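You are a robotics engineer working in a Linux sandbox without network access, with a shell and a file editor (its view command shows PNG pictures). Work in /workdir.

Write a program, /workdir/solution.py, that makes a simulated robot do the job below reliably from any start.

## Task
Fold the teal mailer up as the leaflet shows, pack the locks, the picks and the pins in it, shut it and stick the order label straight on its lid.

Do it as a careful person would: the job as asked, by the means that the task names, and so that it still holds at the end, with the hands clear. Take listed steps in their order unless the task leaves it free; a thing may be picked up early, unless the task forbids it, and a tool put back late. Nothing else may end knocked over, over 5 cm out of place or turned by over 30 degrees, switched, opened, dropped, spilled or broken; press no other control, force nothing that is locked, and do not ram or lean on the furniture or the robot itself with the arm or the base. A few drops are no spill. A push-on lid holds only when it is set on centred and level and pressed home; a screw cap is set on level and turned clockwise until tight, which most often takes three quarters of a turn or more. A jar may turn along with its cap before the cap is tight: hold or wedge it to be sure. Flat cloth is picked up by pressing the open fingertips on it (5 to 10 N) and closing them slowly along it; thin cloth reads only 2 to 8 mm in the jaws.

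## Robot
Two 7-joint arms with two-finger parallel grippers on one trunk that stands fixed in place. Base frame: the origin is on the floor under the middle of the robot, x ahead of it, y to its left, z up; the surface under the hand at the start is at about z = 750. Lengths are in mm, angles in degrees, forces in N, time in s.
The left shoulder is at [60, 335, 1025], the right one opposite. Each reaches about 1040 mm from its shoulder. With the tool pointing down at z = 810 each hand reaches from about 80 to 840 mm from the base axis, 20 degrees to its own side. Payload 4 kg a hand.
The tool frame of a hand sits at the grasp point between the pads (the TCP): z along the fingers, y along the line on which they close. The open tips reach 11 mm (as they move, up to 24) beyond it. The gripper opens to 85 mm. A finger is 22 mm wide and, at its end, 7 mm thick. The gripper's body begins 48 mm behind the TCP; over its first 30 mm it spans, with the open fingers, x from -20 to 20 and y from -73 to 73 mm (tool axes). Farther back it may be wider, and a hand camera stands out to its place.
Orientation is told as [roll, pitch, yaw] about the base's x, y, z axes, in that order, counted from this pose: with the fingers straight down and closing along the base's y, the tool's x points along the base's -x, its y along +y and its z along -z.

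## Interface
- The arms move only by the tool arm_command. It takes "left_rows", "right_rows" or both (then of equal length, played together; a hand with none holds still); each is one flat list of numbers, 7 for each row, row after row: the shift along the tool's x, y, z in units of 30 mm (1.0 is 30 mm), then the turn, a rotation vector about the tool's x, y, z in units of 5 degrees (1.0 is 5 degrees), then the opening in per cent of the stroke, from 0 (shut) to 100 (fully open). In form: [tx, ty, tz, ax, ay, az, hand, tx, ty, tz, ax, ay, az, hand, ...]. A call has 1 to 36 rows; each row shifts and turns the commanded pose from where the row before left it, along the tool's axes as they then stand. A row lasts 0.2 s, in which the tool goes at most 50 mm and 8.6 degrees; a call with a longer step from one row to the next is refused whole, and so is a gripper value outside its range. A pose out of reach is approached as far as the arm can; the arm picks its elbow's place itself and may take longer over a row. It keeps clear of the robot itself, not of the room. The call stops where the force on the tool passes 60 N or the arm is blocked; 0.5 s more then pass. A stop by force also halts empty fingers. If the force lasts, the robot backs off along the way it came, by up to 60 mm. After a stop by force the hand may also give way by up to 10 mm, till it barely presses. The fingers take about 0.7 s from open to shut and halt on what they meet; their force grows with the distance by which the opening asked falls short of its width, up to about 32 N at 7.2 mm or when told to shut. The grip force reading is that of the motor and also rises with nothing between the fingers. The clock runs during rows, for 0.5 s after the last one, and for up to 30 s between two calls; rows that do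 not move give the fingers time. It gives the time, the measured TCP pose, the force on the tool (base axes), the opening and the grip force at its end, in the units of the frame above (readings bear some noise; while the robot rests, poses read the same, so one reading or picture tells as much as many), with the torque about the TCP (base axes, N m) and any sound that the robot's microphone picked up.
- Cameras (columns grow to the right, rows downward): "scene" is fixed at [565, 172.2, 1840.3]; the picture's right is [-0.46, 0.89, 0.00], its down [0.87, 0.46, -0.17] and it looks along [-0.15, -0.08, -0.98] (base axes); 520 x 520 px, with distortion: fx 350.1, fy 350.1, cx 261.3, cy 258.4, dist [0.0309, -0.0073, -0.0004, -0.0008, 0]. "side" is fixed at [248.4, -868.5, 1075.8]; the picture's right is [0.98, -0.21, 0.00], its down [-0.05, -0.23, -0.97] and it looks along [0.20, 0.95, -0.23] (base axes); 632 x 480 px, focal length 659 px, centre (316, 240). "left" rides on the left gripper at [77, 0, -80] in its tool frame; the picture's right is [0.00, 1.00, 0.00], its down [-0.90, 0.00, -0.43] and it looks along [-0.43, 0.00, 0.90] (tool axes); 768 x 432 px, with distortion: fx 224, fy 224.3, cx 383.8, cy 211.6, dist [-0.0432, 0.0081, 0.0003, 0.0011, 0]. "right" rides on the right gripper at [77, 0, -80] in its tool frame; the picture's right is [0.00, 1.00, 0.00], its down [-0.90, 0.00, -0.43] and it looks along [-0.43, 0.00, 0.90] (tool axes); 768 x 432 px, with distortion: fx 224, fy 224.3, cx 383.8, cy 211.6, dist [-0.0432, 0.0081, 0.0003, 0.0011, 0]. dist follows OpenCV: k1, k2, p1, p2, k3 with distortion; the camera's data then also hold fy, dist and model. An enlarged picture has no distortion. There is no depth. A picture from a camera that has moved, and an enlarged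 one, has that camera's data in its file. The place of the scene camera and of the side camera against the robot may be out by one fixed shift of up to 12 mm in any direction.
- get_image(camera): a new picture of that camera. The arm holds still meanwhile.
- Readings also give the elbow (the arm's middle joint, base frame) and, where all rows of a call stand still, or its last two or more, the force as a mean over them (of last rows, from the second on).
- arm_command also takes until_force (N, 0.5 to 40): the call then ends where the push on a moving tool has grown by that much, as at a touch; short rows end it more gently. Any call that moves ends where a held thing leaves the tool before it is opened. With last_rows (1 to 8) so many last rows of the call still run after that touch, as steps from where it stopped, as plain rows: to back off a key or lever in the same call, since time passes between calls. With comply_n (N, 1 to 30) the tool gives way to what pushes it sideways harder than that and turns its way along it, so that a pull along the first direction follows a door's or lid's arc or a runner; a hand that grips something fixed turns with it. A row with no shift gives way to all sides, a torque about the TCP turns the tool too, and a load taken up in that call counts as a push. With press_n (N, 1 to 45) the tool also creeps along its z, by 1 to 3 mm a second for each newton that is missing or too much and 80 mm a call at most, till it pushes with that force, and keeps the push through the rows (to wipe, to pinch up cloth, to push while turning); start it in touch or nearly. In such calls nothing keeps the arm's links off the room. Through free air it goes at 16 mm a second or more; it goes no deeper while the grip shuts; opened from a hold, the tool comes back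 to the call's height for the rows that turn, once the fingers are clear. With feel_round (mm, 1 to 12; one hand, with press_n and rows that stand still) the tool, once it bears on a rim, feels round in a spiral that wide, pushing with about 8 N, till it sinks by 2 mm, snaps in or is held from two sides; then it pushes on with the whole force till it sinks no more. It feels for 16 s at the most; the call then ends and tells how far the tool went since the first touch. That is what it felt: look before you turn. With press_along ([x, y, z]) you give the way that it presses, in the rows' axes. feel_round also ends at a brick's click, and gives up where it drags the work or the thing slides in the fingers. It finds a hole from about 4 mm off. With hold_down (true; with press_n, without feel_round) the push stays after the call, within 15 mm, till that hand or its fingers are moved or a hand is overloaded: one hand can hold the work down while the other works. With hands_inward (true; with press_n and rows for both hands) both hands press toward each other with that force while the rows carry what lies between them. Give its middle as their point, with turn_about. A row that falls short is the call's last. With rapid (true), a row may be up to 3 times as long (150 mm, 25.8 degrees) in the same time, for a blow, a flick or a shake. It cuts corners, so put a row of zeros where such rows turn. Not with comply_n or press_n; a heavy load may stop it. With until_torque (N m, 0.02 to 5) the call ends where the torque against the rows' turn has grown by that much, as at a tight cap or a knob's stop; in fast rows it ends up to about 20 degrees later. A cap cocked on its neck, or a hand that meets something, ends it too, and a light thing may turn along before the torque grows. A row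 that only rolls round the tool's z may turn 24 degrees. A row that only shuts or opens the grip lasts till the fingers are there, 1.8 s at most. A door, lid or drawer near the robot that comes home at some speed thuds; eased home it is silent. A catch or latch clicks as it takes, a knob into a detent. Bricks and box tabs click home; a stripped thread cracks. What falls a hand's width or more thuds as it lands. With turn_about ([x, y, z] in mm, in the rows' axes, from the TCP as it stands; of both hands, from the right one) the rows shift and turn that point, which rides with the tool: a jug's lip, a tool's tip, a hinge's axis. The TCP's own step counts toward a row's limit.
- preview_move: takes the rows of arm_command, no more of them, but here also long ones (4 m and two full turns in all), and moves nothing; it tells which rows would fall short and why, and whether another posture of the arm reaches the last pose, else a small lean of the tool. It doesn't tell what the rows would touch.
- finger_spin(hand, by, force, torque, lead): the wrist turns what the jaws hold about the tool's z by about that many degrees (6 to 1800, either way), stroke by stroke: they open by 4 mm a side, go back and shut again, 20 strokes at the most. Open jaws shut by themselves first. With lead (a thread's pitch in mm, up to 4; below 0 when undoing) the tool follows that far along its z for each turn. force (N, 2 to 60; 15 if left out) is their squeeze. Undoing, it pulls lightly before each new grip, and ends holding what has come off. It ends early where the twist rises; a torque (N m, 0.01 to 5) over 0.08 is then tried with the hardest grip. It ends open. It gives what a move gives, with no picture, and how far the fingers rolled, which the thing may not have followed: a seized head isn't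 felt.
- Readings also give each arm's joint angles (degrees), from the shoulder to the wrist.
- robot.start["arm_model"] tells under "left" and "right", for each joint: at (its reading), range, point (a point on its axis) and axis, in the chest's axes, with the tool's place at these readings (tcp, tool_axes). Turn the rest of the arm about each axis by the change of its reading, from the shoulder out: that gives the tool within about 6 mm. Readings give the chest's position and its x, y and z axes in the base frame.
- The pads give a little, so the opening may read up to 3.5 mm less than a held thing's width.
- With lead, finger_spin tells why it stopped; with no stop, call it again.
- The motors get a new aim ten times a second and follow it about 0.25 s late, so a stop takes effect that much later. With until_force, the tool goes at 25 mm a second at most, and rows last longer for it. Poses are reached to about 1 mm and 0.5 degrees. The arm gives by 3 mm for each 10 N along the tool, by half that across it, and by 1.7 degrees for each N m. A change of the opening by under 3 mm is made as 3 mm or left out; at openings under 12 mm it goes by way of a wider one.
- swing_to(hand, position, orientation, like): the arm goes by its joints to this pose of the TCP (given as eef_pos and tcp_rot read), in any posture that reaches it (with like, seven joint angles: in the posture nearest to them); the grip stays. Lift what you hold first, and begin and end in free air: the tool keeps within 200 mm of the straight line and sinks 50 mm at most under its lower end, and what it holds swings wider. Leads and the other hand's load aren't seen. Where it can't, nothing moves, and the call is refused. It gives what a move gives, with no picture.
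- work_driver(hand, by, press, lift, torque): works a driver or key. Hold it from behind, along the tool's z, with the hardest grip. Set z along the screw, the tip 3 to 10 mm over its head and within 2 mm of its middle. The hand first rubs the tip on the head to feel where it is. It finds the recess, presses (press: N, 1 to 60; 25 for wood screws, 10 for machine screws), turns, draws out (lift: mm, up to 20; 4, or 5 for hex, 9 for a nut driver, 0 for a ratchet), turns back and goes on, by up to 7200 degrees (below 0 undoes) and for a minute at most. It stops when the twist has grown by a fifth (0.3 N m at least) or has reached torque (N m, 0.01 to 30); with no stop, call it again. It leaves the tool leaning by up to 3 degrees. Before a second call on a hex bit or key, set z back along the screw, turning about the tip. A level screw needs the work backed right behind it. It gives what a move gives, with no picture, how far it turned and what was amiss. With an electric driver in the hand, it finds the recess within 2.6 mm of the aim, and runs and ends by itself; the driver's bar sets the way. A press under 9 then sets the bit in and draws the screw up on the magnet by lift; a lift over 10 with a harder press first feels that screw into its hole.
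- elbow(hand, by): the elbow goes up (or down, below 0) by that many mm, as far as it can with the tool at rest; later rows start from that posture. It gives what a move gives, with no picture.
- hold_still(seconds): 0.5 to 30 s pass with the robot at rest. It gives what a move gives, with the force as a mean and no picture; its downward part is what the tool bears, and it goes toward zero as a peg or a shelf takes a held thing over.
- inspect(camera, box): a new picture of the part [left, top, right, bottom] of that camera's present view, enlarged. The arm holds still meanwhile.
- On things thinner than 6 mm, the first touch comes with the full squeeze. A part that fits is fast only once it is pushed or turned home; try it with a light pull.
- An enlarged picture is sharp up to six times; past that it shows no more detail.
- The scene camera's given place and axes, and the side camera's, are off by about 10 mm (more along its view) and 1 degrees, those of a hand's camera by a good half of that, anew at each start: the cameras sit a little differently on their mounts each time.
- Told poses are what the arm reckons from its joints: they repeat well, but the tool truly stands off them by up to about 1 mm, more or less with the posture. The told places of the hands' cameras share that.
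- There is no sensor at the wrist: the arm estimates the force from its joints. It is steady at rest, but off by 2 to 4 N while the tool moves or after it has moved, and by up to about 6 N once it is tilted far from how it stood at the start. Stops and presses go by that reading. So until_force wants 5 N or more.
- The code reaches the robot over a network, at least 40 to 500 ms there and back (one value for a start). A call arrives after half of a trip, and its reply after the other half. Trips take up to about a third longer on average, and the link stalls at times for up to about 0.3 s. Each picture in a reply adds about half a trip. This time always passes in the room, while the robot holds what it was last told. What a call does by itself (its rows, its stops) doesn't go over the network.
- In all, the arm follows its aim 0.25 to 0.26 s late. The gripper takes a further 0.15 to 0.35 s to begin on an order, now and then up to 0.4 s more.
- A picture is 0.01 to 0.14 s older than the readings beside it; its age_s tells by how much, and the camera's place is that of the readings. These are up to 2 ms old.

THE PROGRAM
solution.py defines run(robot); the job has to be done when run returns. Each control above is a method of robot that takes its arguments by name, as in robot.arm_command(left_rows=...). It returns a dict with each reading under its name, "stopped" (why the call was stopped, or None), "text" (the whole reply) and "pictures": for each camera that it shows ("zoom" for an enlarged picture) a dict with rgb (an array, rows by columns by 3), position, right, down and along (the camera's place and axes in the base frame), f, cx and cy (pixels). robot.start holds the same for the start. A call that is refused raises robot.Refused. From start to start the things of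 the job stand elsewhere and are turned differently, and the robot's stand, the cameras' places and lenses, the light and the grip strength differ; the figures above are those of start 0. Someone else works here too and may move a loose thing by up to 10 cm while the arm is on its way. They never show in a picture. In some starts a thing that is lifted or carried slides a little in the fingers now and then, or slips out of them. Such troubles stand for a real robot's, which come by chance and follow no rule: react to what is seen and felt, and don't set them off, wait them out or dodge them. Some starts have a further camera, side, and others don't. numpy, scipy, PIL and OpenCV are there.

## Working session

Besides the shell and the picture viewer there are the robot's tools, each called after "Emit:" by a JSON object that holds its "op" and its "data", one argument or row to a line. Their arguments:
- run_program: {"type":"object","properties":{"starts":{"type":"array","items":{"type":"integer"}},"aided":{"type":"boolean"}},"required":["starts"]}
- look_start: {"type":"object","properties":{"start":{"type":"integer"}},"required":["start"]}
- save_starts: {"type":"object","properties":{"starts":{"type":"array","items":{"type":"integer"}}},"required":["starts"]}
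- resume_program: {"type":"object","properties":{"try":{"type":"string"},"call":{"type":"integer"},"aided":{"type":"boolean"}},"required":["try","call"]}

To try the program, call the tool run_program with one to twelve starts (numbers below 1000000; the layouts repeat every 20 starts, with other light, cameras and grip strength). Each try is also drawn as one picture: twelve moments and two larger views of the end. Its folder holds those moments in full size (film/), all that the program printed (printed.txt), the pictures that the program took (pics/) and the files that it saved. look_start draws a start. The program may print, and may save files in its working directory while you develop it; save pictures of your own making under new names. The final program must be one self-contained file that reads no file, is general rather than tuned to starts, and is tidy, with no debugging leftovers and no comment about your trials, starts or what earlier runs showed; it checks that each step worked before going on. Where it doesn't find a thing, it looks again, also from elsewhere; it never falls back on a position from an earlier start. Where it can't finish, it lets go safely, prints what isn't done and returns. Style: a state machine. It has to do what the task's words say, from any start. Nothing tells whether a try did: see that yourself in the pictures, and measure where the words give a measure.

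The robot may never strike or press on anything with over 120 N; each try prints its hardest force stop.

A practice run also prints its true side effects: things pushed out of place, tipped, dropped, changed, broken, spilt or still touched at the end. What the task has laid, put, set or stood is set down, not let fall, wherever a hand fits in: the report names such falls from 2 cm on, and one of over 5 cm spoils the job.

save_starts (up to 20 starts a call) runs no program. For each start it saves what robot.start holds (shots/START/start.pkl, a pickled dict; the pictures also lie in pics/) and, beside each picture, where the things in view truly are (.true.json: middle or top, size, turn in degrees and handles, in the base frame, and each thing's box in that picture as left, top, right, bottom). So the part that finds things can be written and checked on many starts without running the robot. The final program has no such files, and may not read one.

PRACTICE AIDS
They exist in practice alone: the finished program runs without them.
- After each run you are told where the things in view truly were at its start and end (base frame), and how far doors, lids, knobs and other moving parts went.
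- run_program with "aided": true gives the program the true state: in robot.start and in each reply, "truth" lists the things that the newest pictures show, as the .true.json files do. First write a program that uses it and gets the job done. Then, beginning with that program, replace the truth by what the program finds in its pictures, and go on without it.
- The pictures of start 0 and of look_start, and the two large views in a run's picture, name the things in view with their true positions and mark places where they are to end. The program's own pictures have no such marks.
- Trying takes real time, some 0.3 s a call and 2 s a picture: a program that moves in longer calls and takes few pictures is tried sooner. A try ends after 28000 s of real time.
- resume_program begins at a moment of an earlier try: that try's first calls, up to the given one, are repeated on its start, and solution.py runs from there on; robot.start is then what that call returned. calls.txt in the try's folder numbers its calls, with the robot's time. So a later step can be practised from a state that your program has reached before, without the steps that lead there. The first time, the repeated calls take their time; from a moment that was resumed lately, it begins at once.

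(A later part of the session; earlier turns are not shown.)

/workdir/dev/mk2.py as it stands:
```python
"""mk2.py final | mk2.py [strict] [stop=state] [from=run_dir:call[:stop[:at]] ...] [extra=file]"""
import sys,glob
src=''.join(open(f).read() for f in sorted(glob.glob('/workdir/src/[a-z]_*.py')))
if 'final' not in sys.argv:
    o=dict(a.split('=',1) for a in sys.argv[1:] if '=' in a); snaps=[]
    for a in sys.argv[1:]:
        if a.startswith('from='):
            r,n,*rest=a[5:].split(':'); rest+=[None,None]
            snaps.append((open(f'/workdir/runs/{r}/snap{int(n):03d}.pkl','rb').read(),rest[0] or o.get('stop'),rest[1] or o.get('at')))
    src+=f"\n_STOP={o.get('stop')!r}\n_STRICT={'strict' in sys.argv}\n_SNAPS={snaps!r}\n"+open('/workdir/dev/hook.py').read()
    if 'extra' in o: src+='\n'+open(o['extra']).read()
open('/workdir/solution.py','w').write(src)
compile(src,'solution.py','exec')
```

```bash
cd /workdir && python3 dev/mk2.py final && wc -l solution.py src/*.py && cat src/a_base.py src/b_arms.py
```

```text
  1567 solution.py
   107 src/a_base.py
   241 src/b_arms.py
   347 src/c_sight.py
   173 src/d_job.py
   293 src/e_fold.py
   140 src/f_pack.py
   115 src/g_shut.py
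    72 src/h_label.py
    79 src/z_run.py
  3134 total
"""Fold the teal mailer, pack it, shut it and label it with a two-armed robot.

The job is a state machine (class Job). Things are found by fitting their outlines to
the hand cameras' pictures (class Sight); the arms are driven by fingertip goals (class Arms).

Most goals are given in the mailer's own frame: the origin lies on the bench under the
middle of its floor, u runs to the right, v toward the lid and w up. Lengths are in mm,
angles in degrees, forces in N. `side` is +1 for the right and -1 for the left.
"""
import math
import re
from collections import Counter, namedtuple
from functools import partial
from itertools import product

import cv2
import numpy as np
from scipy.optimize import least_squares
from scipy.spatial.transform import Rotation

U, V, W = np.eye(3)
BENCH_Z = 750.0
LEFT, RIGHT = -1, 1
HAND = {LEFT: "left", RIGHT: "right"}


class Setback(Exception):
    """A step did not go as it should; `redo` names an earlier state to go back to."""

    def __init__(self, what, redo=None):
        super().__init__(what)
        self.redo = redo


# ---------------------------------------------------------------- geometry

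def sin(degrees):
    return math.sin(math.radians(degrees))


def cos(degrees):
    return math.cos(math.radians(degrees))


def bearing(vector):
    return math.degrees(math.atan2(vector[1], vector[0]))


def wrap(degrees, period=360.0):
    return (degrees + period / 2) % period - period / 2


def vec(*parts):
    return np.array(parts, float)


def unit(vector):
    return np.asarray(vector, float) / np.linalg.norm(vector)


def spin(rotvec):
    return cv2.Rodrigues(np.array(rotvec, float))[0]


def turn(axis, degrees):
    return spin(unit(axis) * math.radians(degrees))


def rotvec(matrix):
    return Rotation.from_matrix(matrix).as_rotvec()


def ramp(at, *keys):
    """Piecewise linear function through the (argument, value) keys."""
    return float(np.interp(at, *zip(*keys)))


def leaning(to_u, to_v, camera):
    """Tool axes of a hand that leans by so many degrees toward +u and +v, its camera toward `camera`."""
    lean = math.hypot(to_u, to_v)
    z = -W * cos(lean) - (unit([to_u, to_v, 0]) * sin(lean) if lean else 0)
    x = unit(camera - z * (z @ camera))
    return np.column_stack([x, np.cross(z, x), z])


class Frame:
    """An upright frame on the bench; yaw is the bearing of its u axis."""

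    def __init__(self, x, y, z, yaw):
        self.origin, self.yaw, self.axes = vec(x, y, z), yaw, turn(W, yaw)

    def to_base(self, points):
        return self.origin + np.asarray(points, float) @ self.axes.T

    def to_local(self, points):
        return (np.asarray(points, float) - self.origin) @ self.axes

    def moved(self, shift, by=0.0):
        return Frame(*self.to_base(shift), self.yaw + by)

    def aim_to_base(self, aim):
        return Aim(self.to_base(aim.tip), self.axes @ aim.axes, aim.gap, self.axes @ aim.push)

    def aim_to_local(self, aim):
        return Aim(self.to_local(aim.tip), self.axes.T @ aim.axes, aim.gap, self.axes.T @ aim.push)


# ---------------------------------------------------------------- arms

# A goal for the middle of the fingertips: place, tool axes, gap of the jaws, force to exert.
Aim = namedtuple("Aim", "tip axes gap push", defaults=(0.0, np.zeros(3)))
# A commanded pose of the TCP in the base frame.
Pose = namedtuple("Pose", "tcp axes gap")

BASE = Frame(0, 0, 0, 0)
STROKE = 85.0
FINGERS_DOWN = np.diag([-1.0, 1.0, -1.0])
SHOULDER = {LEFT: vec(60, 335, 1025), RIGHT: vec(60, -335, 1025)}
UPPER_ARM, FOREARM, WRIST_TO_TCP = 421.0, 314.0, 310.0
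WRIST_SPAN = (255.0, 725.0)
MAX_ROWS, MAX_SHIFT, MAX_TURN = 36, 45.0, 8.0


def finger_reach(gap):
    """How far the fingertips stand beyond the TCP; they advance on an arc as they shut."""
    return math.sqrt(57.5 ** 2 - (gap / 2 - 5.5) ** 2) - 33.0


def half_breadth(axes, direction):
    """How far the shut fingertips reach from their middle in that direction."""
    return 11 * abs(direction @ axes[:, 0]) + 7 * abs(direction @ axes[:, 1])


def clearance(aim, points):
    """How far the points stay from the hand, with its camera, at that aim and on its straight way there."""
    x, y, z = ((points - aim.tip) @ aim.axes).T
    wide = aim.gap / 2 + np.interp(-z, (20, 38, 62), (7, 16, 31))
    thick = np.interp(-z, (38, 55, 95, 100), (11, 20, 20, 40))
    return np.max([z, abs(y) - wide, -x - thick, x - np.interp(-z, (38, 55, 70, 75), (11, 20, 20, 100))], 0).min()


def aims_with(axes, gap=0.0):
    """A function that makes an aim from u, v, w and, if given, the three parts of a force."""
    return lambda u, v, w, *force: Aim(vec(u, v, w), axes, gap, vec(*force or (0, 0, 0)))


def regapped(aim, gap):
    """The aim that leaves the hand where it is and only changes the gap."""
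    return aim._replace(tip=aim.tip + aim.axes[:, 2] * (finger_reach(gap) - finger_reach(aim.gap)), gap=gap)


def shifted(aim, shift):
    return aim._replace(tip=aim.tip + shift)


def drawn_back(aim, by):
    return shifted(aim, -by * aim.axes[:, 2])


def pushing(aim, force):
    return aim._replace(push=np.asarray(force, float))


def raised(pose, z):
    """The pose, lifted if need be until the fingertips are at z."""
    return pose._replace(tcp=pose.tcp + W * max(0, z - pose.tcp[2] - pose.axes[2, 2] * finger_reach(pose.gap)))


def highest_elbow(shoulder, wrist):
    span, out = np.clip(np.linalg.norm(wrist - shoulder), 150, 730), unit(wrist - shoulder)
    foot = (UPPER_ARM ** 2 - FOREARM ** 2 + span ** 2) / (2 * span)
    return shoulder + out * foot + unit(W - out * out[2]) * math.sqrt(max(UPPER_ARM ** 2 - foot ** 2, 1))


class Arms:
    """Turns fingertip goals into rows for arm_command and keeps track of the commanded poses."""

    def __init__(self, robot):
        self.robot, self.reply = robot, robot.start
        self.loads = {}  # for a hand that carries something, the aim at which it took it
        self.poses = {side: self.measured(side) for side in HAND}

    def reading(self, side, name):
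        return self.reply[f"{HAND[side]}_{name}"]

    def measured(self, side):
        axes = Rotation.from_euler("xyz", self.reading(side, "tcp_rot"), degrees=True).as_matrix() @ FINGERS_DOWN
        return Pose(vec(*self.reading(side, "eef_pos")), axes, min(max(self.reading(side, "opening"), 0.0), STROKE))

    def now(self, side):
        """The aim at which the hand really stands, whatever it pushes on."""
        pose = self.measured(side)
        return Aim(pose.tcp + pose.axes[:, 2] * finger_reach(pose.gap), pose.axes, pose.gap)

    def lag(self, side):
        """How far the hand stands from its commanded pose."""
        return np.linalg.norm(self.measured(side).tcp - self.poses[side].tcp)

    @staticmethod
    def pose(side, aim):
        """The pose to command: the aim, plus what the arm will give under the aim's push."""
        along = aim.axes[:, 2]
        tcp = aim.tip - along * finger_reach(aim.gap)
        shoulder, wrist = SHOULDER[side], tcp - WRIST_TO_TCP * along
        elbow = highest_elbow(shoulder, wrist)
        across = unit(np.cross(elbow - shoulder, wrist - elbow))
        joints = ((shoulder, W, 1030), (shoulder, across, 1030), (shoulder, unit(elbow - shoulder), 1030),
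                  (elbow, across, 1030), (wrist, unit(wrist - elbow), 700),
                  (wrist, unit(np.cross(wrist - elbow, along) + 1e-6 * across), 700))
        give, twist = 0.15 * (aim.push + along * (along @ aim.push)), np.zeros(3)
        for place, axis, stiffness in joints:
            bend = axis * (axis @ np.cross(aim.tip - place, aim.push)) / (1000 * stiffness)
            give, twist = give + np.cross(bend, tcp - place), twist + bend
        return Pose(tcp + give, spin(twist) @ aim.axes, aim.gap)

    @staticmethod
    def within_reach(side, pose):
        """Leans the hand about its fingertips where the wrist would come too near the shoulder, or too far from it."""
        reach, axes = finger_reach(pose.gap), pose.axes
        tip = pose.tcp + reach * axes[:, 2]
        for _ in range(12):
            span = np.linalg.norm(tip - (WRIST_TO_TCP + reach) * axes[:, 2] - SHOULDER[side])
            excess = span - np.clip(span, *WRIST_SPAN)
            if abs(excess) < 0.5:
                break
            axes = turn(V, -np.clip(excess / 6, -2, 2)) @ axes
        return Pose(tip - reach * axes[:, 2], axes, pose.gap)

    @staticmethod
    def lean_and_bearing(side, pose):
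        """Splits the axes into a lean and the camera's bearing, counted so that the wrist does not wind up."""
        along = pose.axes[:, 2]
        axis = np.cross(-W, along)
        angle = math.atan2(np.linalg.norm(axis), -along[2])
        lean = unit(axis) * angle if angle > 1e-6 else np.zeros(3)
        outward = bearing(pose.tcp - SHOULDER[side])
        return lean, outward + wrap(bearing(spin(-lean) @ pose.axes[:, 0]) - outward)

    def flight(self, side, end, z):
        """Poses that raise the fingertips to z, cross over to the end and only then sink to it."""
        first, last = raised(self.poses[side], z), raised(end, z)
        (lean0, bearing0), (lean1, bearing1) = self.lean_and_bearing(side, first), self.lean_and_bearing(side, last)
        angle = math.degrees(np.linalg.norm(lean1 - lean0)) + abs(bearing1 - bearing0)
        count = max(3, math.ceil(np.linalg.norm(last.tcp - first.tcp) / MAX_SHIFT), math.ceil(angle / MAX_TURN))
        crossing = [Pose(first.tcp + (last.tcp - first.tcp) * t, spin(lean0 + (lean1 - lean0) * t)
                         @ turn(W, bearing0 + (bearing1 - bearing0) * t + 180) @ FINGERS_DOWN, end.gap)
                    for t in np.arange(1, count + 1) / count]
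        return [first, *crossing, end]

    @staticmethod
    def row_count(start, end, step):
        angle = math.degrees(np.linalg.norm(rotvec(start.axes.T @ end.axes)))
        return max(1, math.ceil(np.linalg.norm(end.tcp - start.tcp) / step - 1e-6), math.ceil(angle / MAX_TURN - 1e-6))

    @staticmethod
    def line(start, end, count):
        by = rotvec(start.axes.T @ end.axes)
        return [Pose(start.tcp + (end.tcp - start.tcp) * t, start.axes @ spin(by * t), end.gap)
                for t in np.arange(1, count + 1) / count]

    @staticmethod
    def rows(start, path):
        rows = []
        for pose in path:
            rows += [*(start.axes.T @ (pose.tcp - start.tcp) / 30), *(np.degrees(rotvec(start.axes.T @ pose.axes)) / 5),
                     min(max(100 * pose.gap / STROKE, 0), 100)]
            start = pose
        return [round(float(number), 7) for number in rows]

    def play(self, routes, step=MAX_SHIFT):
        """Takes each hand along straight lines through its poses, in step with the other."""
        paths, now = {side: [] for side in routes}, self.poses
        for index in range(max(map(len, routes.values()))):
            goals = {side: self.within_reach(side, route[min(index, len(route) - 1)]) for side, route in routes.items()}
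            count = max(self.row_count(now[side], goal, step) for side, goal in goals.items())
            for side, goal in goals.items():
                paths[side] += self.line(now[side], goal, count)
            now = goals
        for first in range(0, max(map(len, paths.values())), MAX_ROWS):
            self.command({side: path[first:first + MAX_ROWS] for side, path in paths.items()})

    def command(self, paths):
        """One call of arm_command; raises Setback if it is cut short, unless only a flap slid out of the jaws."""
        self.reply = self.robot.arm_command(**{HAND[side] + "_rows": self.rows(self.poses[side], path)
                                               for side, path in paths.items()})
        trouble = self.reply["stopped"] or ("out of reach" in self.reply["text"] and "a pose is out of reach")
        if not trouble:
            self.poses.update({side: path[-1] for side, path in paths.items()})
            return
        paths = {side: paths.get(side, [pose]) for side, pose in self.poses.items()}
        self.poses = {side: self.measured(side)._replace(gap=pose.gap) for side, pose in self.poses.items()}
        slid_out = re.search(r"row (\d+).*left the tool", trouble)
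        if self.loads or not slid_out:
            raise Setback(trouble)
        self.play({side: path[min(int(slid_out[1]), len(path) - 1):] for side, path in paths.items()})

    def move(self, frame, routes, step=MAX_SHIFT):
        """Takes each hand through its aims, by at most `step` in a row."""
        self.play({side: [self.pose(side, frame.aim_to_base(aim)) for aim in route] for side, route in routes.items()}, step)

    def fly(self, frame, aims, height):
        """Takes each hand through free air, with its fingertips at least so high over the bench, to its aim."""
        ends = {side: self.pose(side, frame.aim_to_base(aim)) for side, aim in aims.items()}
        for side in aims:
            self.unflip(side)
        self.raise_elbows(aims)
        self.play({side: self.flight(side, end, BENCH_Z + height) for side, end in ends.items()})
        self.raise_elbows(aims)
        for side, end in ends.items():
            if self.lag(side) > 3:
                self.poses[side] = self.measured(side)
                self.play({side: [end]})

    def raise_elbows(self, sides):
        """Left to themselves the elbows drift sideways, toward the other arm or the room's wall."""
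        for side in sides:
            pose = self.poses[side]
            highest = highest_elbow(SHOULDER[side], pose.tcp - WRIST_TO_TCP * pose.axes[:, 2])
            sag = highest[2] - self.reading(side, "elbow")[2]
            if sag > 20:
                self.reply = self.robot.elbow(hand=HAND[side], by=float(sag))

    def unflip(self, side):
        """A shoulder or wrist that is bent backward and turned half round would meet its limits: swings it round."""
        for bend in (1, 5):
            if self.reading(side, "joint angles")[bend] < 0:
                self.play({side: [raised(self.poses[side], BENCH_Z + 230)]})
            joints = vec(*self.reading(side, "joint angles"))
            if joints[bend] < 0 and abs(joints[bend - 1]) > 80:
                joints[bend - 1:bend + 2] = wrap(joints[bend - 1] + 180), -joints[bend], wrap(joints[bend + 1] + 180)
                self.reply = self.robot.swing_to(hand=HAND[side], position=list(self.reading(side, "eef_pos")),
                                                 orientation=list(self.reading(side, "tcp_rot")), like=joints.tolist())
                self.poses[side] = self.measured(side)._replace(gap=self.poses[side].gap)

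    def unwind(self, height):
        """Lifts both hands and rolls the last joints to the middle of their range."""
        routes = {}
        for side, start in self.poses.items():
            model = self.robot.start["arm_model"][HAND[side]]
            roll = -np.sign(np.dot(model["axis"][6], model["tool_axes"][2])) * self.reading(side, "joint angles")[6]
            top = start.tcp + W * max(0, BENCH_Z + height - start.tcp[2])
            routes[side] = [Pose(top, start.axes @ turn(W, roll * share), STROKE) for share in (0, 0.5, 1)]
        self.play(routes)

    def wait(self, seconds):
        self.reply = self.robot.hold_still(seconds=seconds)
```

```bash
cd /workdir && cat src/c_sight.py
```

```text
# ---------------------------------------------------------------- shapes

CARD = 2.7
HALF = CARD / 2
# A flat convex piece: its outline and, for a flap, its parent, a point of its crease and the way it points.
Panel = namedtuple("Panel", "outline parent crease outward", defaults=(None, None, None))


def mirrored(half):
    return half + [(-u, v) for u, v in reversed(half)]


def mailer_panels():
    """The die-cut blank as it lies flat."""
    panels = {
        "floor": Panel(mirrored([(88, -51.5), (88, 51.5)])),
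        "front": Panel(mirrored([(85, -51.5), (85, -106.5)]), "floor", (0, -51.5), -V),
        "back": Panel(mirrored([(85, 51.5), (85, 107)]), "floor", (0, 51.5), V),
        "lid": Panel(mirrored([(77.5, 107), (77.5, 207)]), "back", (0, 107), V),
        "tuck": Panel(mirrored([(73, 207), (73, 234), (69, 246), (60, 254), (50, 256)]), "lid", (0, 207), V),
    }
    for side, name in HAND.items():
        def flap(outline, parent, crease):
            return Panel([(side * u, v) for u, v in outline], parent, (side * crease, 0), side * U)
        ear = [(85, 54.7), (85, 105), (108, 103.7), (133, 89), (133, 54.7)]
        wing = [(77.5, 108.8), (93, 113.7), (110, 130.7), (123.5, 151.5), (123.5, 184.5), (77.5, 200.5)]
        panels[name + " front ear"] = flap([(u, -v) for u, v in ear], "front", 85)
        panels[name + " back ear"] = flap(ear, "back", 85)
        panels[name + " wing"] = flap(wing, "lid", 77.5)
        panels[name + " outer"] = flap([(88, -53.5), (88, 53.5), (143.4, 53.5), (143.4, -53.5)], "floor", 88)
        panels[name + " top"] = flap([(143.4, -49.3), (143.4, 49.3), (150, 49.3), (150, -49.3)], name + " outer", 143.4)
        panels[name + " inner"] = flap([(150, -49.2), (150, 49.2), (204, 46), (204, -46)], name + " top", 150)
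    return panels


def block_panels(length, width, height):
    """The top of a block and its four sides, hung from the top's edges."""
    a, b = length / 2, width / 2
    panels = {"top": Panel(mirrored([(a, -b), (a, b)]))}
    for sign in (-1, 1):
        panels[f"end{sign}"] = Panel([(sign * u, v) for u, v in ((a, -b), (a, b), (a + height, b), (a + height, -b))],
                                     "top", (sign * a, 0), sign * U)
        panels[f"side{sign}"] = Panel(mirrored([(a, sign * b), (a, sign * (b + height))]), "top", (0, sign * b), sign * V)
    return panels


class Thing:
    """Hinged panels of one colour. The state holds x, y, z, yaw, pitch and the angle of each flap."""

    def __init__(self, name, colour, panels, thickness=0.0, spacing=8.0, folded=0.0):
        self.name, self.colour, self.panels, self.thickness = name, colour, panels, thickness
        self.state = dict(x=0.0, y=0.0, z=BENCH_Z, yaw=0.0, pitch=0.0, **{key: folded for key in list(panels)[1:]})
        self.corners = {key: np.pad(np.array(panel.outline, float), ((0, 0), (0, 1))) for key, panel in panels.items()}
        self.rims = {key: self.rim(corners, spacing) for key, corners in self.corners.items()}

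    @staticmethod
    def rim(corners, spacing):
        """Points along an outline, clear of its corners, with the direction of the edge and its outward normal."""
        samples = []
        for a, b in zip(corners, np.roll(corners, -1, 0)):
            length, along = np.linalg.norm(b - a), unit(b - a)
            normal = np.cross(along, W)
            normal *= np.sign(normal @ (a - corners.mean(0)))
            count = max(1, round((length - 8) / spacing))
            samples += [(a + along * (4 + (length - 8) * (i + 0.5) / count), along, normal) for i in range(count)]
        return np.array(samples).transpose(1, 0, 2)

    @property
    def frame(self):
        return Frame(*(self.state[key] for key in ("x", "y", "z", "yaw")))

    @frame.setter
    def frame(self, frame):
        self.state.update(zip(("x", "y", "z", "yaw"), (*frame.origin, frame.yaw)))

    def placements(self, state):
        """Rotation and offset that take each panel from the flat drawing to the base frame."""
        placed = {}
        for key, panel in self.panels.items():
            if panel.parent is None:
                placed[key] = (turn(W, state["yaw"]) @ turn(V, state["pitch"]),
                               vec(state["x"], state["y"], state["z"] + self.thickness / 2))
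            else:
                axes, offset = placed[panel.parent]
                fold, crease = turn(np.cross(panel.outward, W), state[key]), vec(*panel.crease, 0)
                placed[key] = axes @ fold, offset + axes @ (crease - fold @ crease)
        return placed

    def outline(self):
        """Points along the edges of all panels."""
        return np.concatenate([offset + self.rims[key][0] @ axes.T for key, (axes, offset) in self.placements(self.state).items()])

    def silhouette(self, view):
        """The rim points that the view shows against the background.

        Returns for each its panel, its place on that panel and the outward normal in the picture."""
        faces, found = [], []
        for key, (axes, offset) in self.placements(self.state).items():
            middle = offset + axes @ self.corners[key].mean(0)
            face = W * math.copysign(self.thickness / 2, axes[:, 2] @ (view.position - middle))
            faces.append(view.ideal(offset + (self.corners[key] + face) @ axes.T))
            points, along, normals = self.rims[key]
            placed = offset + (points + face) @ axes.T
            outward = view.normals(view.ideal, placed, along @ axes.T, normals @ axes.T)
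            found.append((np.full(len(points), key), points + face, view.ideal(placed) + 1.5 * outward,
                          view.normals(view.project, placed, along @ axes.T, normals @ axes.T), view.shows(placed)))
        keys, points, beyond, normals, keep = map(np.concatenate, zip(*found))
        for face in faces:
            edges, offsets = np.roll(face, -1, 0) - face, beyond[:, None] - face
            sides = edges[:, 0] * offsets[..., 1] - edges[:, 1] * offsets[..., 0]
            keep &= ~((sides > 0).all(1) | (sides < 0).all(1))
        return keys[keep], points[keep], normals[keep]

    def cover(self, view):
        """Which pixels of the view's half-size picture the thing covers."""
        mask = np.zeros(view.evidence(self.colour).shape, np.uint8)
        for key, (axes, offset) in self.placements(self.state).items():
            corners = (view.ideal(offset + self.corners[key] @ axes.T) + view.centre) / 2
            cv2.fillConvexPoly(mask, np.round(np.clip(corners, -4000, 4000) * 8).astype(np.int32), 1, shift=3)
        return mask > 0

    def place(self, state, keys, points):
        placed = np.empty_like(points)
        for key, (axes, offset) in self.placements(state).items():
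            mine = keys == key
            placed[mine] = offset + points[mine] @ axes.T
        return placed


class Carton(Thing):
    """One of the goods; its frame lies in the middle of its top, and `slot` is its u in the box."""

    def __init__(self, name, colour, size, slot):
        self.name, self.colour, self.slot = name, colour, slot
        self.sizes = size, (size[0], size[2], size[1])  # lying flat, and fallen on its side
        self.lie(size, BASE)

    def lie(self, size, frame):
        super().__init__(self.name, self.colour, block_panels(*size), spacing=4, folded=-90.0)
        self.size, self.frame = size, frame


# ---------------------------------------------------------------- sight

def balanced(rgb):
    """The picture without its colour cast, judged by the pixels that are nearly grey."""
    rgb = np.asarray(rgb, np.float32)
    pixels = rgb[::3, ::3].reshape(-1, 3)
    grey = pixels[(pixels.min(1) > 30) & (pixels.max(1) < np.minimum(1.5 * pixels.min(1), 250))]
    return rgb / np.median(grey / grey[:, 1:2], 0) if len(grey) > 100 else rgb


def colour_map(rgb, colour):
    """How strongly each pixel has the colour, whatever its brightness."""
    r, g, b = rgb.transpose(2, 0, 1)
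    if colour == "bright":
        return np.log(rgb.mean(2) + 12) / 2.2
    excess = {"teal": lambda: np.minimum(g, b) - r - abs(g - b) / 2,
              "not teal": lambda: r + abs(g - b) / 2 - np.minimum(g, b),
              "red": lambda: r - np.maximum(g, b) - abs(g - b) / 2,
              "blue": lambda: 1.3 * (b - np.maximum(r, g)),
              "yellow": lambda: np.minimum(r, g) - b - abs(r - g) / 2}[colour]()
    return excess / (rgb.max(2) + 25)


class View:
    """One picture, with its camera's place and the error of that camera's mount (shift, then turn)."""

    def __init__(self, picture, mount):
        self.rgb, self.mount, self.maps = balanced(picture["rgb"]), mount, {}
        self.position = vec(*picture["position"])
        self.axes = np.array([picture[key] for key in ("right", "down", "along")], float)
        self.focal = vec(picture["f"], picture.get("fy", picture["f"]))
        self.centre = vec(picture["cx"], picture["cy"]) - 0.5
        self.lens = picture.get("dist", [0.0] * 5)

    def ideal(self, points):
        """Pixel offsets from the centre as a lens without distortion would give them."""
        seen = ((points - self.position) @ self.axes.T - self.mount[:3]) @ spin(np.radians(self.mount[3:]))
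        return self.focal * seen[..., :2] / np.maximum(seen[..., 2:], 1.0)

    def project(self, points):
        return self.distorted(self.ideal(points))

    def distorted(self, offsets):
        x, y = np.moveaxis(np.clip(offsets / self.focal, -3, 3), -1, 0)
        k1, k2, p1, p2, k3 = self.lens
        r2 = x * x + y * y
        radial = 1 + r2 * (k1 + r2 * (k2 + r2 * k3))
        return self.centre + self.focal * np.stack([x * radial + 2 * p1 * x * y + p2 * (r2 + 2 * x * x),
                                                    y * radial + 2 * p2 * x * y + p1 * (r2 + 2 * y * y)], -1)

    def shows(self, points):
        pixels = self.project(points)
        inside = (pixels > 4).all(-1) & (pixels < vec(*self.rgb.shape[1::-1]) - 5).all(-1)
        return inside & (np.abs(self.ideal(points) / self.focal) < 2.2).all(-1)

    @staticmethod
    def normals(projection, points, along, outward):
        at = projection(points)
        normals = (projection(points + along) - at)[:, ::-1] * (1, -1)
        normals *= np.where(((projection(points + outward) - at) * normals).sum(1) < 0, -1, 1)[:, None]
        return normals / (np.linalg.norm(normals, axis=1, keepdims=True) + 1e-9)

    def sample(self, colour, pixels):
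        if colour not in self.maps:
            self.maps[colour] = cv2.GaussianBlur(colour_map(self.rgb, colour), (0, 0), 0.7)
        flat = pixels.reshape(-1, 2).astype(np.float32)
        grid = np.pad(flat, ((0, -len(flat) % 1024), (0, 0))).reshape(-1, 1024, 2)
        values = cv2.remap(self.maps[colour], grid, None, cv2.INTER_LINEAR, borderMode=cv2.BORDER_REPLICATE)
        return values.ravel()[:len(flat)].reshape(pixels.shape[:-1])

    def evidence(self, colour):
        """A half-size picture without distortion: +1 on the colour, -1 off it, 0 where it is too dark to tell."""
        if (colour, "evidence") not in self.maps:
            height, width = self.rgb.shape[:2]
            flat = np.stack(np.meshgrid(np.arange(0, width, 2), np.arange(0, height, 2)), -1) - self.centre
            pixels = self.distorted(flat)
            lit = self.sample("bright", pixels) > math.log(40) / 2.2
            self.maps[colour, "evidence"] = np.where(self.sample(colour, pixels) > 0.16, 1.0, -1.0 * lit)
        return self.maps[colour, "evidence"]

    def edges(self, colour, pixels, normals, reach):
        """Where the colour ends along each normal within so many pixels, and whether it does."""
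        steps = np.arange(-reach - 2, reach + 2.1, 0.5)
        profile = self.sample(colour, pixels[:, None] + steps[:, None] * normals[:, None])
        fall = profile[:, :-6] - profile[:, 6:]
        best = fall[:, 1:-1].argmax(1) + 1
        before, peak, after = (fall[np.arange(len(fall)), best + k] for k in (-1, 0, 1))
        offset = steps[best + 3] + 0.25 * (before - after) / np.minimum(before - 2 * peak + after, -1e-6)
        return pixels + offset[:, None] * normals, (peak > 0.16) & (peak >= before) & (peak >= after)


Match = namedtuple("Match", "view keys points normals targets")


class Sight:
    """Finds things by fitting their silhouettes to the edges in pictures."""

    def __init__(self, robot):
        self.robot = robot
        self.mounts = {camera: np.zeros(6) for camera in ("left", "right", "scene")}

    def view(self, camera, reply=None):
        reply = reply or self.robot.get_image(camera=camera)
        return View(reply["pictures"][camera], self.mounts[camera])

    @staticmethod
    def matches(thing, views, reach):
        """Pairs silhouette points with nearby edges; also tells how many points there were."""
        found, total = [], 0
        for view in views:
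            keys, points, normals = thing.silhouette(view)
            if len(keys):
                targets, good = view.edges(thing.colour, view.project(thing.place(thing.state, keys, points)), normals, reach)
                found.append(Match(view, keys[good], points[good], normals[good], targets[good]))
                total += len(keys)
        return found, total

    @staticmethod
    def misses(thing, state, matches):
        return np.concatenate([((m.view.project(thing.place(state, m.keys, m.points)) - m.targets) * m.normals).sum(1)
                               for m in matches] + [np.zeros(0)])

    def fit(self, thing, views, doubts, reaches=(6, 3, 2), cameras=()):
        """Adjusts the parts of the state named in doubts, and the mounts of the cameras, to the views.

        Returns the share of the silhouette that then lies on an edge."""
        names = list(doubts)
        start = np.concatenate([[thing.state[name] for name in names], [0.0], np.zeros(6 * len(cameras))])
        spread = np.concatenate([[doubts[name] for name in names], [0.4], np.tile([6, 6, 6, 0.7, 0.7, 0.7], len(cameras))])
        values = start.copy()
        for index, camera in enumerate(cameras):
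            values[len(names) + 1 + 6 * index:][:6] = self.mounts[camera]

        def adopt(trial):
            thing.state.update(zip(names, map(float, trial)))
            for number, name in enumerate(cameras):
                self.mounts[name][:] = trial[len(names) + 1 + 6 * number:][:6]

        for reach in reaches:
            matches, _ = self.matches(thing, views, reach)

            def residuals(trial):
                adopt(trial)
                miss = self.misses(thing, thing.state, matches) + trial[len(names)]
                softened = np.sign(miss) * np.sqrt(np.log1p((miss / (0.3 * reach)) ** 2)) * 0.3 * reach
                return np.concatenate([softened, (trial - start) / spread])

            values = least_squares(residuals, values, x_scale=spread, max_nfev=12).x
            adopt(values)
        matches, total = self.matches(thing, views, 2)
        return np.sum(np.abs(self.misses(thing, thing.state, matches) + values[len(names)]) < 1.2) / max(total, 1)

    @staticmethod
    def scan(thing, views, name, values, expected):
        """Sets one angle to the value at which the thing best covers its colour; in doubt, near the expected one."""
        def merit(value):
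            thing.state[name] = value
            return sum(view.evidence(thing.colour)[thing.cover(view)].sum() for view in views) - abs(value - expected)
        thing.state[name] = float(max(values, key=merit))

    @staticmethod
    def search(thing, views, radius, turns, step, pivot=(0, 0, 0)):
        """Moves the thing to the shift and turn about the pivot at which most of its outline has an edge."""
        pivot = thing.frame.to_base(pivot)
        span = np.arange(-radius, radius + 0.1, step)
        shifts = np.stack(np.meshgrid(span, span, [0.0]), -1).reshape(-1, 3)
        scores = np.zeros((len(turns), len(shifts)))
        for view in views:
            keys, points, normals = thing.silhouette(view)
            if not len(keys):
                continue
            pick = slice(None, None, len(keys) // 70 + 1)
            placed = thing.place(thing.state, keys[pick], points[pick])
            # The shift along the bench that moves each point outward in the picture.
            outward = np.stack([((view.project(placed + axis) - view.project(placed)) * normals[pick]).sum(1)
                                for axis in (U, V, np.zeros(3))], 1)
            outward *= step / (np.linalg.norm(outward, axis=1, keepdims=True) + 1e-9)
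            for index, by in enumerate(turns):
                inner, outer = (view.sample(thing.colour, view.project(
                    pivot + (placed + way * outward - pivot) @ turn(W, by).T + shifts[:, None])) for way in (-1, 1))
                scores[index] += np.clip(inner - outer, -0.35, 0.35).mean(1)
        index, place = np.unravel_index(scores.argmax(), scores.shape)
        frame = thing.frame
        thing.frame = Frame(*(pivot + turn(W, turns[index]) @ (frame.origin - pivot) + shifts[place]), frame.yaw + turns[index])

    @staticmethod
    def patches(views, colour, z):
        """A 4 mm grid of points on a level plane over the bench, and which of them a view shows in the colour."""
        grid = np.stack(np.meshgrid(np.arange(120, 900, 4), np.arange(-750, 900, 4), [z]), -1)[:, :, 0]
        seen = np.any([view.shows(grid) & (view.sample(colour, view.project(grid)) > 0.3) for view in views], 0)
        return grid, seen.astype(np.float32)

    def densest(self, views, colour, z):
        """The point of the bench around which the views show most of the colour."""
        grid, seen = self.patches(views, colour, z)
        return grid.reshape(-1, 3)[cv2.GaussianBlur(seen, (0, 0), 20).argmax()]

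    def blobs(self, view, colour, z):
        """The middles of lone patches of the colour that have about the size of the goods, the likeliest first."""
        grid, seen = self.patches([view], colour, z)
        merit = cv2.GaussianBlur(seen, (0, 0), 3) - 1.5 * cv2.GaussianBlur(seen, (0, 0), 10)
        peaks = (merit > 0.12) & (merit == cv2.dilate(merit, np.ones((11, 11), np.uint8)))
        return grid[peaks][np.argsort(-merit[peaks])][:4]
```

```bash
cd /workdir && cat src/d_job.py src/f_pack.py
```

```text
# ---------------------------------------------------------------- the job

AHEAD = -90.0  # yaw of a frame whose v axis points away from the robot
BLANK_MIDDLE = vec(0, 74, 0)
WALL_V, WALL_U, WALL_HEIGHT = 51.5, 85.3, 55.5
LABEL_TO_BLANK = vec(-322, 62, 0)  # from the label on its feeder to where the blank's middle has room all round
FEEDER_HEIGHT, BOARD_HEIGHT = 75.0, 9.0
GOODS = {"locks": ("blue", (58, 36, 16), -47), "picks": ("red", (56, 38, 16), 39), "pins": ("yellow", (60, 32, 16), -5)}
EASY_X = 440.0  # how far ahead of the robot both arms reach all round the mailer

# A hand's hold on a part of the mailer, its way out (both in the base frame), and the angles that flaps then spring to.
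Hold = namedtuple("Hold", "part aim way_out springs")


def under(edge):
    """Where the fingertips go to carry a raised edge on their side."""
    return vec(edge[0], edge[1], max(edge[2] - 14, 4))


def resting(axes):
    """The height of the fingertips' middle when they rest on flat card."""
    return CARD + half_breadth(axes, W)


class Worker:
    """What all steps share: the arms, the eyes and what is known of the mailer."""

    def __init__(self, robot):
        self.robot, self.arms, self.sight = robot, Arms(robot), Sight(robot)
        self.box = Thing("mailer", "teal", mailer_panels(), CARD)
        self.label = Thing("label", "bright", {"face": Panel(mirrored([(45, -33), (45, 33)]))}, spacing=4)
        self.goods = {name: Carton(name, *facts) for name, facts in GOODS.items()}
        self.holds, self.loads = {}, self.arms.loads
        self.locked, self.laid = set(), set()  # flaps that can no longer move; goods that were set down in the box
        self.attempt, self.place = 0, None

    def move(self, routes, step=MAX_SHIFT):
        self.arms.move(self.box.frame, routes, step)

    def fly(self, aims, height=110):
        self.arms.fly(self.box.frame, aims, height)

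    def tip(self, side):
        return self.box.frame.to_local(self.arms.now(side).tip)

    def angle(self, flap):
        return self.box.state[flap]

    def keep(self, side, part, aim, way_out, **springs):
        frame = self.box.frame
        self.holds[side] = Hold(part, frame.aim_to_base(aim), [frame.aim_to_base(step) for step in way_out], springs)

    def holding(self, side, part):
        return side in self.holds and self.holds[side].part == part

    def held(self, side):
        return self.box.frame.aim_to_local(self.holds[side].aim)

    def let_go(self, side):
        if side in self.holds:
            hold = self.holds.pop(side)
            self.box.state.update(hold.springs)
            self.arms.move(BASE, {side: hold.way_out}, 20)

    def check_grip(self, side, what, low=1.0, high=7.0):
        if not low < self.arms.reading(side, "opening") < high:
            raise Setback(f"the fingers do not hold the {what}")

    def sound(self, side, aim):
        """Lowers the fingertips to a little under the bench's level and returns the height that they get to."""
        self.move({side: [shifted(aim, -6 * W)]}, 4)
        return self.tip(side)[2]

    def look(self, ahead=-40, lean=35):
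        """Pictures from the free hands, which go up beside the mailer for that."""
        stances = {side: Aim(vec(165 * side, ahead, 150), leaning(lean * side, 0, -side * U), STROKE)
                   for side in HAND if side not in self.holds and side not in self.loads}
        self.arms.fly(Frame(*self.box.frame.origin, AHEAD), stances, 150)
        return [self.sight.view(HAND[side]) for side in stances]

    def observe(self, expected=None, **stance):
        """Finds the mailer anew, and the angles of the flaps that should now stand about as expected."""
        box, expected = self.box, expected or {}
        box.state.update(expected)
        bent = {flap: 4 for flap in list(box.panels)[1:] if abs(box.state[flap]) > 3 and flap not in self.locked}
        doubts = {"x": 5, "y": 5, "yaw": 3, **bent, **dict.fromkeys(expected, 8)}
        before, views = dict(box.state), self.look(**stance)
        for radius, swing in ((0, 0), (30, 20), (130, 48)):
            box.state.update(before)
            if radius:
                self.sight.search(box, views, radius, np.arange(-swing, swing + 1, 4), 3 + radius / 40)
            for flap, angle in [*expected.items()] * 2:
                self.sight.scan(box, views, flap, np.arange(min(angle - 30, 0), max(angle + 50, 100), 5), angle)
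            if self.sight.fit(box, views, doubts, (8, 4, 2)) > (0.3 if self.holds else 0.45):
                return
        box.state.update(before)
        raise Setback("the mailer is not in sight")

    def check(self, flap, low, high=180):
        if not low <= self.angle(flap) <= high:
            raise Setback(f"the {flap} flap stands at {self.angle(flap):.0f} degrees")


class Finder(Worker):
    """Finding the blank and the label, and putting the blank where it can be worked on."""

    def find_blank(self):
        """Fits the flat blank to views from several sides, which also shows how the cameras sit on the hands."""
        pictures = self.robot.start if self.attempt == 0 else self.robot.get_image(camera="scene")
        views = [self.sight.view(camera, pictures) for camera in self.sight.mounts if camera in pictures["pictures"]]
        middle = Frame(*self.sight.densest(views, "teal", BENCH_Z), AHEAD)
        self.arms.unwind(320)
        views = []
        for u, v, w, lean, camera in ((150, 0, 240 + 30 * self.attempt, 0, V), (130, -30, 140, 0, U), (150, -30, 120, 35, -U)):
            self.arms.fly(middle, {side: Aim(vec(u * side, v, w), leaning(lean * side, 0, camera * (side, 1, 1)), STROKE)
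                                   for side in HAND}, w)
            views += [self.sight.view(hand) for hand in HAND.values()]
        self.box.frame = Frame(*self.sight.densest(views[:2], "teal", BENCH_Z), AHEAD).moved(-45 * V)
        turns = np.arange(-48, 49, 4) if self.attempt == 0 else np.arange(-180, 180, 4)
        self.sight.search(self.box, views[:2], 70, turns, 7, 45 * V)
        if self.sight.fit(self.box, views, {"x": 20, "y": 20, "yaw": 10}, (12, 6, 3, 2), HAND.values()) < 0.55:
            raise Setback("the blank is not in sight")

    def find_label(self):
        """Looks for the label on its feeder, to the right of the blank."""
        middle = Frame(*self.box.frame.to_base(BLANK_MIDDLE), AHEAD)
        self.label.frame = middle.moved(FEEDER_HEIGHT * W - LABEL_TO_BLANK + 30 * U)
        self.locate_label(90 + 50 * self.attempt)
        self.place = Frame(*self.label.frame.origin[:2], BENCH_Z, self.label.frame.yaw).moved(LABEL_TO_BLANK - BLANK_MIDDLE)

    def locate_label(self, radius):
        frame, views = self.label.frame, []
        for u, lean in ((-20, 10), (110, 45)):
            self.arms.fly(frame, {RIGHT: Aim(vec(u + 50, 10, 30 + radius / 2), leaning(lean, 0, -U), STROKE)}, 150)
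            views.append(self.sight.view("right"))
        self.sight.search(self.label, views, radius, np.arange(-9, 10, 3), 3)
        if self.sight.fit(self.label, views, {"x": 5, "y": 5, "z": 0.5, "yaw": 4}) < 0.33:  # half of it is white on white
            self.label.frame = frame
            raise Setback("the label is not in sight")

    def drag_to(self, goal):
        """Drags the blank to the goal with two fingers pressed on it."""
        upright = leaning(0, 0, V)
        finger = aims_with(upright)
        for _ in range(5):
            self.observe()
            start = self.box.frame
            shift = start.to_local(goal.to_base(BLANK_MIDDLE)) - BLANK_MIDDLE
            twist = wrap(goal.yaw - start.yaw)
            if np.linalg.norm(shift) < 6 and abs(twist) < 2:
                return
            self.fly({side: finger(110 * side, 30, 20) for side in HAND}, 60)
            pressed = {side: finger(110 * side, 30, resting(upright), 0, 0, -10) for side in HAND}
            self.move({side: [pressed[side]] for side in HAND}, 6)
            frames = [start.moved(BLANK_MIDDLE + shift * t, twist * t).moved(-BLANK_MIDDLE) for t in np.linspace(0, 1, 7)]
            self.arms.move(BASE, {side: [frame.aim_to_base(pressed[side]) for frame in frames] for side in HAND}, 8)
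            self.box.frame = frames[-1]
            self.move({side: [finger(110 * side, 30, 30)] for side in HAND}, 15)
        raise Setback("the blank does not follow the fingers")

    def square_up(self):
        """Brings the blank to its working place, where a fingertip before it has either bench or free air under it."""
        nearer = np.clip(self.place.origin[0] - EASY_X, 0, 55)
        self.drag_to(self.place.moved(-nearer * V))
        if nearer < 40:
            finger = aims_with(leaning(0, 1, -V))
            self.fly({RIGHT: finger(22, -124, 20)})
            beyond_edge = self.sound(RIGHT, finger(22, -124, 0)) < -3.8
            self.move({RIGHT: [finger(22, -124, 20)]})
            if beyond_edge:
                self.drag_to(self.box.frame.moved(-20 * V))


# A way to take one of the goods: the open hand's aim in the base frame, the width between its jaws,
# whether the thing can go into the box like that, and how far the hand stays from all else.
Grip = namedtuple("Grip", "aim span plain room")


class Packer(Folder):
    """Putting the goods into the box."""

    ASIDE = vec(-170, -5, 0)  # the bench is free where a flap of the blank lay
    GRIP_DEPTH = 9.0  # how far under the top of the goods the fingertips go
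    TIGHT = -3.0  # the least room with which a grip is tried; card walls give a little

    def is_packed(self, thing):
        u, v, w = self.box.frame.to_local(thing.frame.origin)
        return abs(u) < 72 and abs(v) < 40 and w < 48

    def pinpoint(self, thing, views, places, least):
        """Fits one of the goods where it might stand near each of the places; takes the best fit if it beats `least`."""
        fits = [(least, thing.size, thing.frame)]
        for place, size in product(places, thing.sizes if self.attempt else thing.sizes[:1]):
            thing.lie(size, Frame(*place + size[2] * W, 0))
            self.sight.search(thing, views, 12, np.arange(-90, 90, 10), 3)
            share = self.sight.fit(thing, views, {"x": 4, "y": 4, "z": 6 if len(views) > 1 else 1, "yaw": 8}, (5, 3, 2))
            # Edges blur against the box's dark floor, and in doubt a carton lies flat.
            fits.append((share + 0.2 * self.is_packed(thing) - 0.05 * thing.sizes.index(size), size, thing.frame))
        merit, size, frame = max(fits, key=lambda fit: fit[0])
        thing.lie(size, frame)
        return merit > least

    def notice(self, thing, view):
        places = self.sight.blobs(view, thing.colour, BENCH_Z + BOARD_HEIGHT + 12) - 12 * W
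        return self.pinpoint(thing, [view], places, 0.6 - 0.05 * self.attempt)

    def look_closely(self, thing):
        """Fits one of the goods to two views from just above it; returns whether it is there."""
        frame = Frame(*thing.frame.origin, bearing(self.best_grip(thing).aim.axes[:, 0]))
        stances, views = [frame.aim_to_base(Aim(vec(0, v, 55), leaning(0, 0, U), STROKE)) for v in (50, -30)], []
        while min(self.room(stance, thing) for stance in stances) < 10:
            stances = [shifted(stance, 10 * W) for stance in stances]
        for stance, height in zip(stances, (190, 70)):
            self.arms.fly(BASE, {LEFT: stance}, height)
            views.append(self.sight.view("left"))
        return self.pinpoint(thing, views, [frame.to_base(-thing.size[2] * W)], 0.45)

    def spot(self, thing):
        """Looks for one of the goods and its neighbours; after a mishap, first in and around the box."""
        stances = [(-90, -20, 230), (-390, 30, 230), (-200, 0, 260), (-450, 130, 280), (-330, -60, 280)]
        for stance in stances[self.attempt == 0:]:
            self.arms.fly(Frame(*self.place.origin, AHEAD), {LEFT: Aim(vec(*stance), leaning(0, 0, V), STROKE)}, 190)
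            view = self.sight.view("left")
            seen = [other for other in self.goods.values()
                    if (other is thing or other.name not in self.laid) and self.notice(other, view)]
            if thing in seen and (thing.name in self.laid and self.is_packed(thing) or self.look_closely(thing)):
                return
        raise Setback(f"the {thing.name} are not in sight")

    def room(self, aim, thing):
        """How far the hand, at an aim in the base frame, stays from the mailer and from the other goods."""
        return min(clearance(aim, other.outline()) for other in (self.box, *self.goods.values()) if other is not thing)

    def way_aside(self, thing):
        return self.box.frame.to_base(self.ASIDE + thing.size[2] * W) - thing.frame.origin

    def best_grip(self, thing, plain_only=False):
        """Upright by the sides if there is room for that; otherwise with less play, by the ends, or leaning."""
        options = []
        for quarter, lean, play in product(range(4), (0, -15, 15, -30, 30), (18, 9)):
            frame, by_ends = thing.frame.moved(-self.GRIP_DEPTH * W, 90 * quarter), quarter % 2
            span, plain = thing.size[1 - by_ends], not (by_ends or lean)
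            aim = frame.aim_to_base(regapped(Aim(np.zeros(3), leaning(lean, 0, U), span), span + play))
            room = min(self.room(shifted(aim, way), thing) for way in (np.zeros(3), self.way_aside(thing))[:2 - plain])
            wound = abs(wrap(frame.yaw + 45 - bearing(frame.origin - SHOULDER[LEFT]))) / 180
            cramped = np.linalg.norm(drawn_back(aim, WRIST_TO_TCP).tip - SHOULDER[LEFT]) < WRIST_SPAN[0] + 15
            # Something unseen may be in the way, so each new attempt favours another grip.
            habit = 3 * (by_ends != (self.attempt == 2)) + 1.5 * ((play < 18) != (self.attempt == 1))
            cost = wound + habit + abs(lean) / 10 + 8 * cramped
            if plain or not plain_only:
                options.append((min(room, 6) - cost, Grip(aim, span, plain, room)))
        return max(options, key=lambda option: option[0])[1]

    def take(self, thing, grip):
        if grip.room < self.TIGHT:
            raise Setback(f"there is no room to grip the {thing.name}")
        self.arms.fly(BASE, {LEFT: drawn_back(grip.aim, 50)}, self.tip(LEFT)[2] - 10)
        self.arms.move(BASE, {LEFT: [drawn_back(grip.aim, 20), grip.aim]}, 14)
        if self.arms.lag(LEFT) > 3.5:
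            raise Setback(f"the fingers meet something beside the {thing.name}")
        shut = regapped(grip.aim, grip.span - 2.5)
        self.arms.move(BASE, {LEFT: [shut]})
        self.check_grip(LEFT, thing.name, grip.span - 1.5, grip.span + 4)
        self.loads[LEFT] = shut

    def carries(self):
        return LEFT in self.loads and self.arms.reading(LEFT, "opening") > self.loads[LEFT].gap + 1

    def put_down(self, side, aim):
        """Sets a carried thing down at an aim in the base frame."""
        self.arms.fly(BASE, {side: shifted(aim, 15 * W)}, 100)
        self.arms.move(BASE, {side: [aim]}, 8)
        del self.loads[side]
        self.arms.move(BASE, {side: [regapped(aim, aim.gap + 12), drawn_back(regapped(aim, aim.gap + 12), 70)]}, 20)

    def lay_in(self, thing):
        """Carries one of the goods over the wall and sets it down on the box's floor."""
        (_, width, height), u = thing.size, thing.slot
        # Beside a wall the hand leans toward the middle; between two others the fingertips stay above them.
        lean = -18 * np.sign(u) if abs(u) > 20 else 0
        low = CARD + 1 + (height - self.GRIP_DEPTH) * cos(lean) + (width / 2 * abs(sin(lean)) if lean else 3)
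        down = regapped(Aim(vec(u, 3, low), leaning(lean, 0, -V), width), width - 2.5)
        room_to_turn = self.tip(LEFT)[0] < -230
        self.fly({LEFT: Aim(vec(-170, 0, height + 34), leaning(0, 0, -V), down.gap)}, height + 34 if room_to_turn else 115)
        over_wall = [down._replace(tip=vec(across, 3, low + 66)) for across in (-128, -50)]
        self.move({LEFT: [*over_wall, shifted(down, 25 * W), shifted(down, 10 * W), down]}, 27)
        if not self.carries():
            raise Setback(f"the {thing.name} slipped out of the fingers")
        del self.loads[LEFT]
        self.laid.add(thing.name)
        free = regapped(down, width + 5)
        self.move({LEFT: [free, drawn_back(free, 25), shifted(drawn_back(free, 25), 60 * W)]}, 25)

    def pack(self, name):
        """Packs one of the goods; if it lies awkwardly, it is first moved to the free bench beside the mailer."""
        thing = self.goods[name]
        self.spot(thing)
        grip = self.best_grip(thing)
        if self.is_packed(thing) and (name in self.laid or grip.room < self.TIGHT or self.attempt > 2):
            return
        if not grip.plain:
            self.take(thing, grip)
            self.put_down(LEFT, shifted(self.loads[LEFT], self.way_aside(thing)))
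            self.observe()
            self.spot(thing)
            grip = self.best_grip(thing, plain_only=True)
        self.take(thing, grip)
        self.lay_in(thing)
        self.fly({LEFT: Aim(vec(thing.slot / 2, 25, 125), leaning(0, 0, -V), STROKE)})
        if not self.pinpoint(thing, [self.sight.view("left")], [self.box.frame.to_base((thing.slot, 3, CARD))], 0.55):
            raise Setback(f"the {name} are not seen in the box")
```

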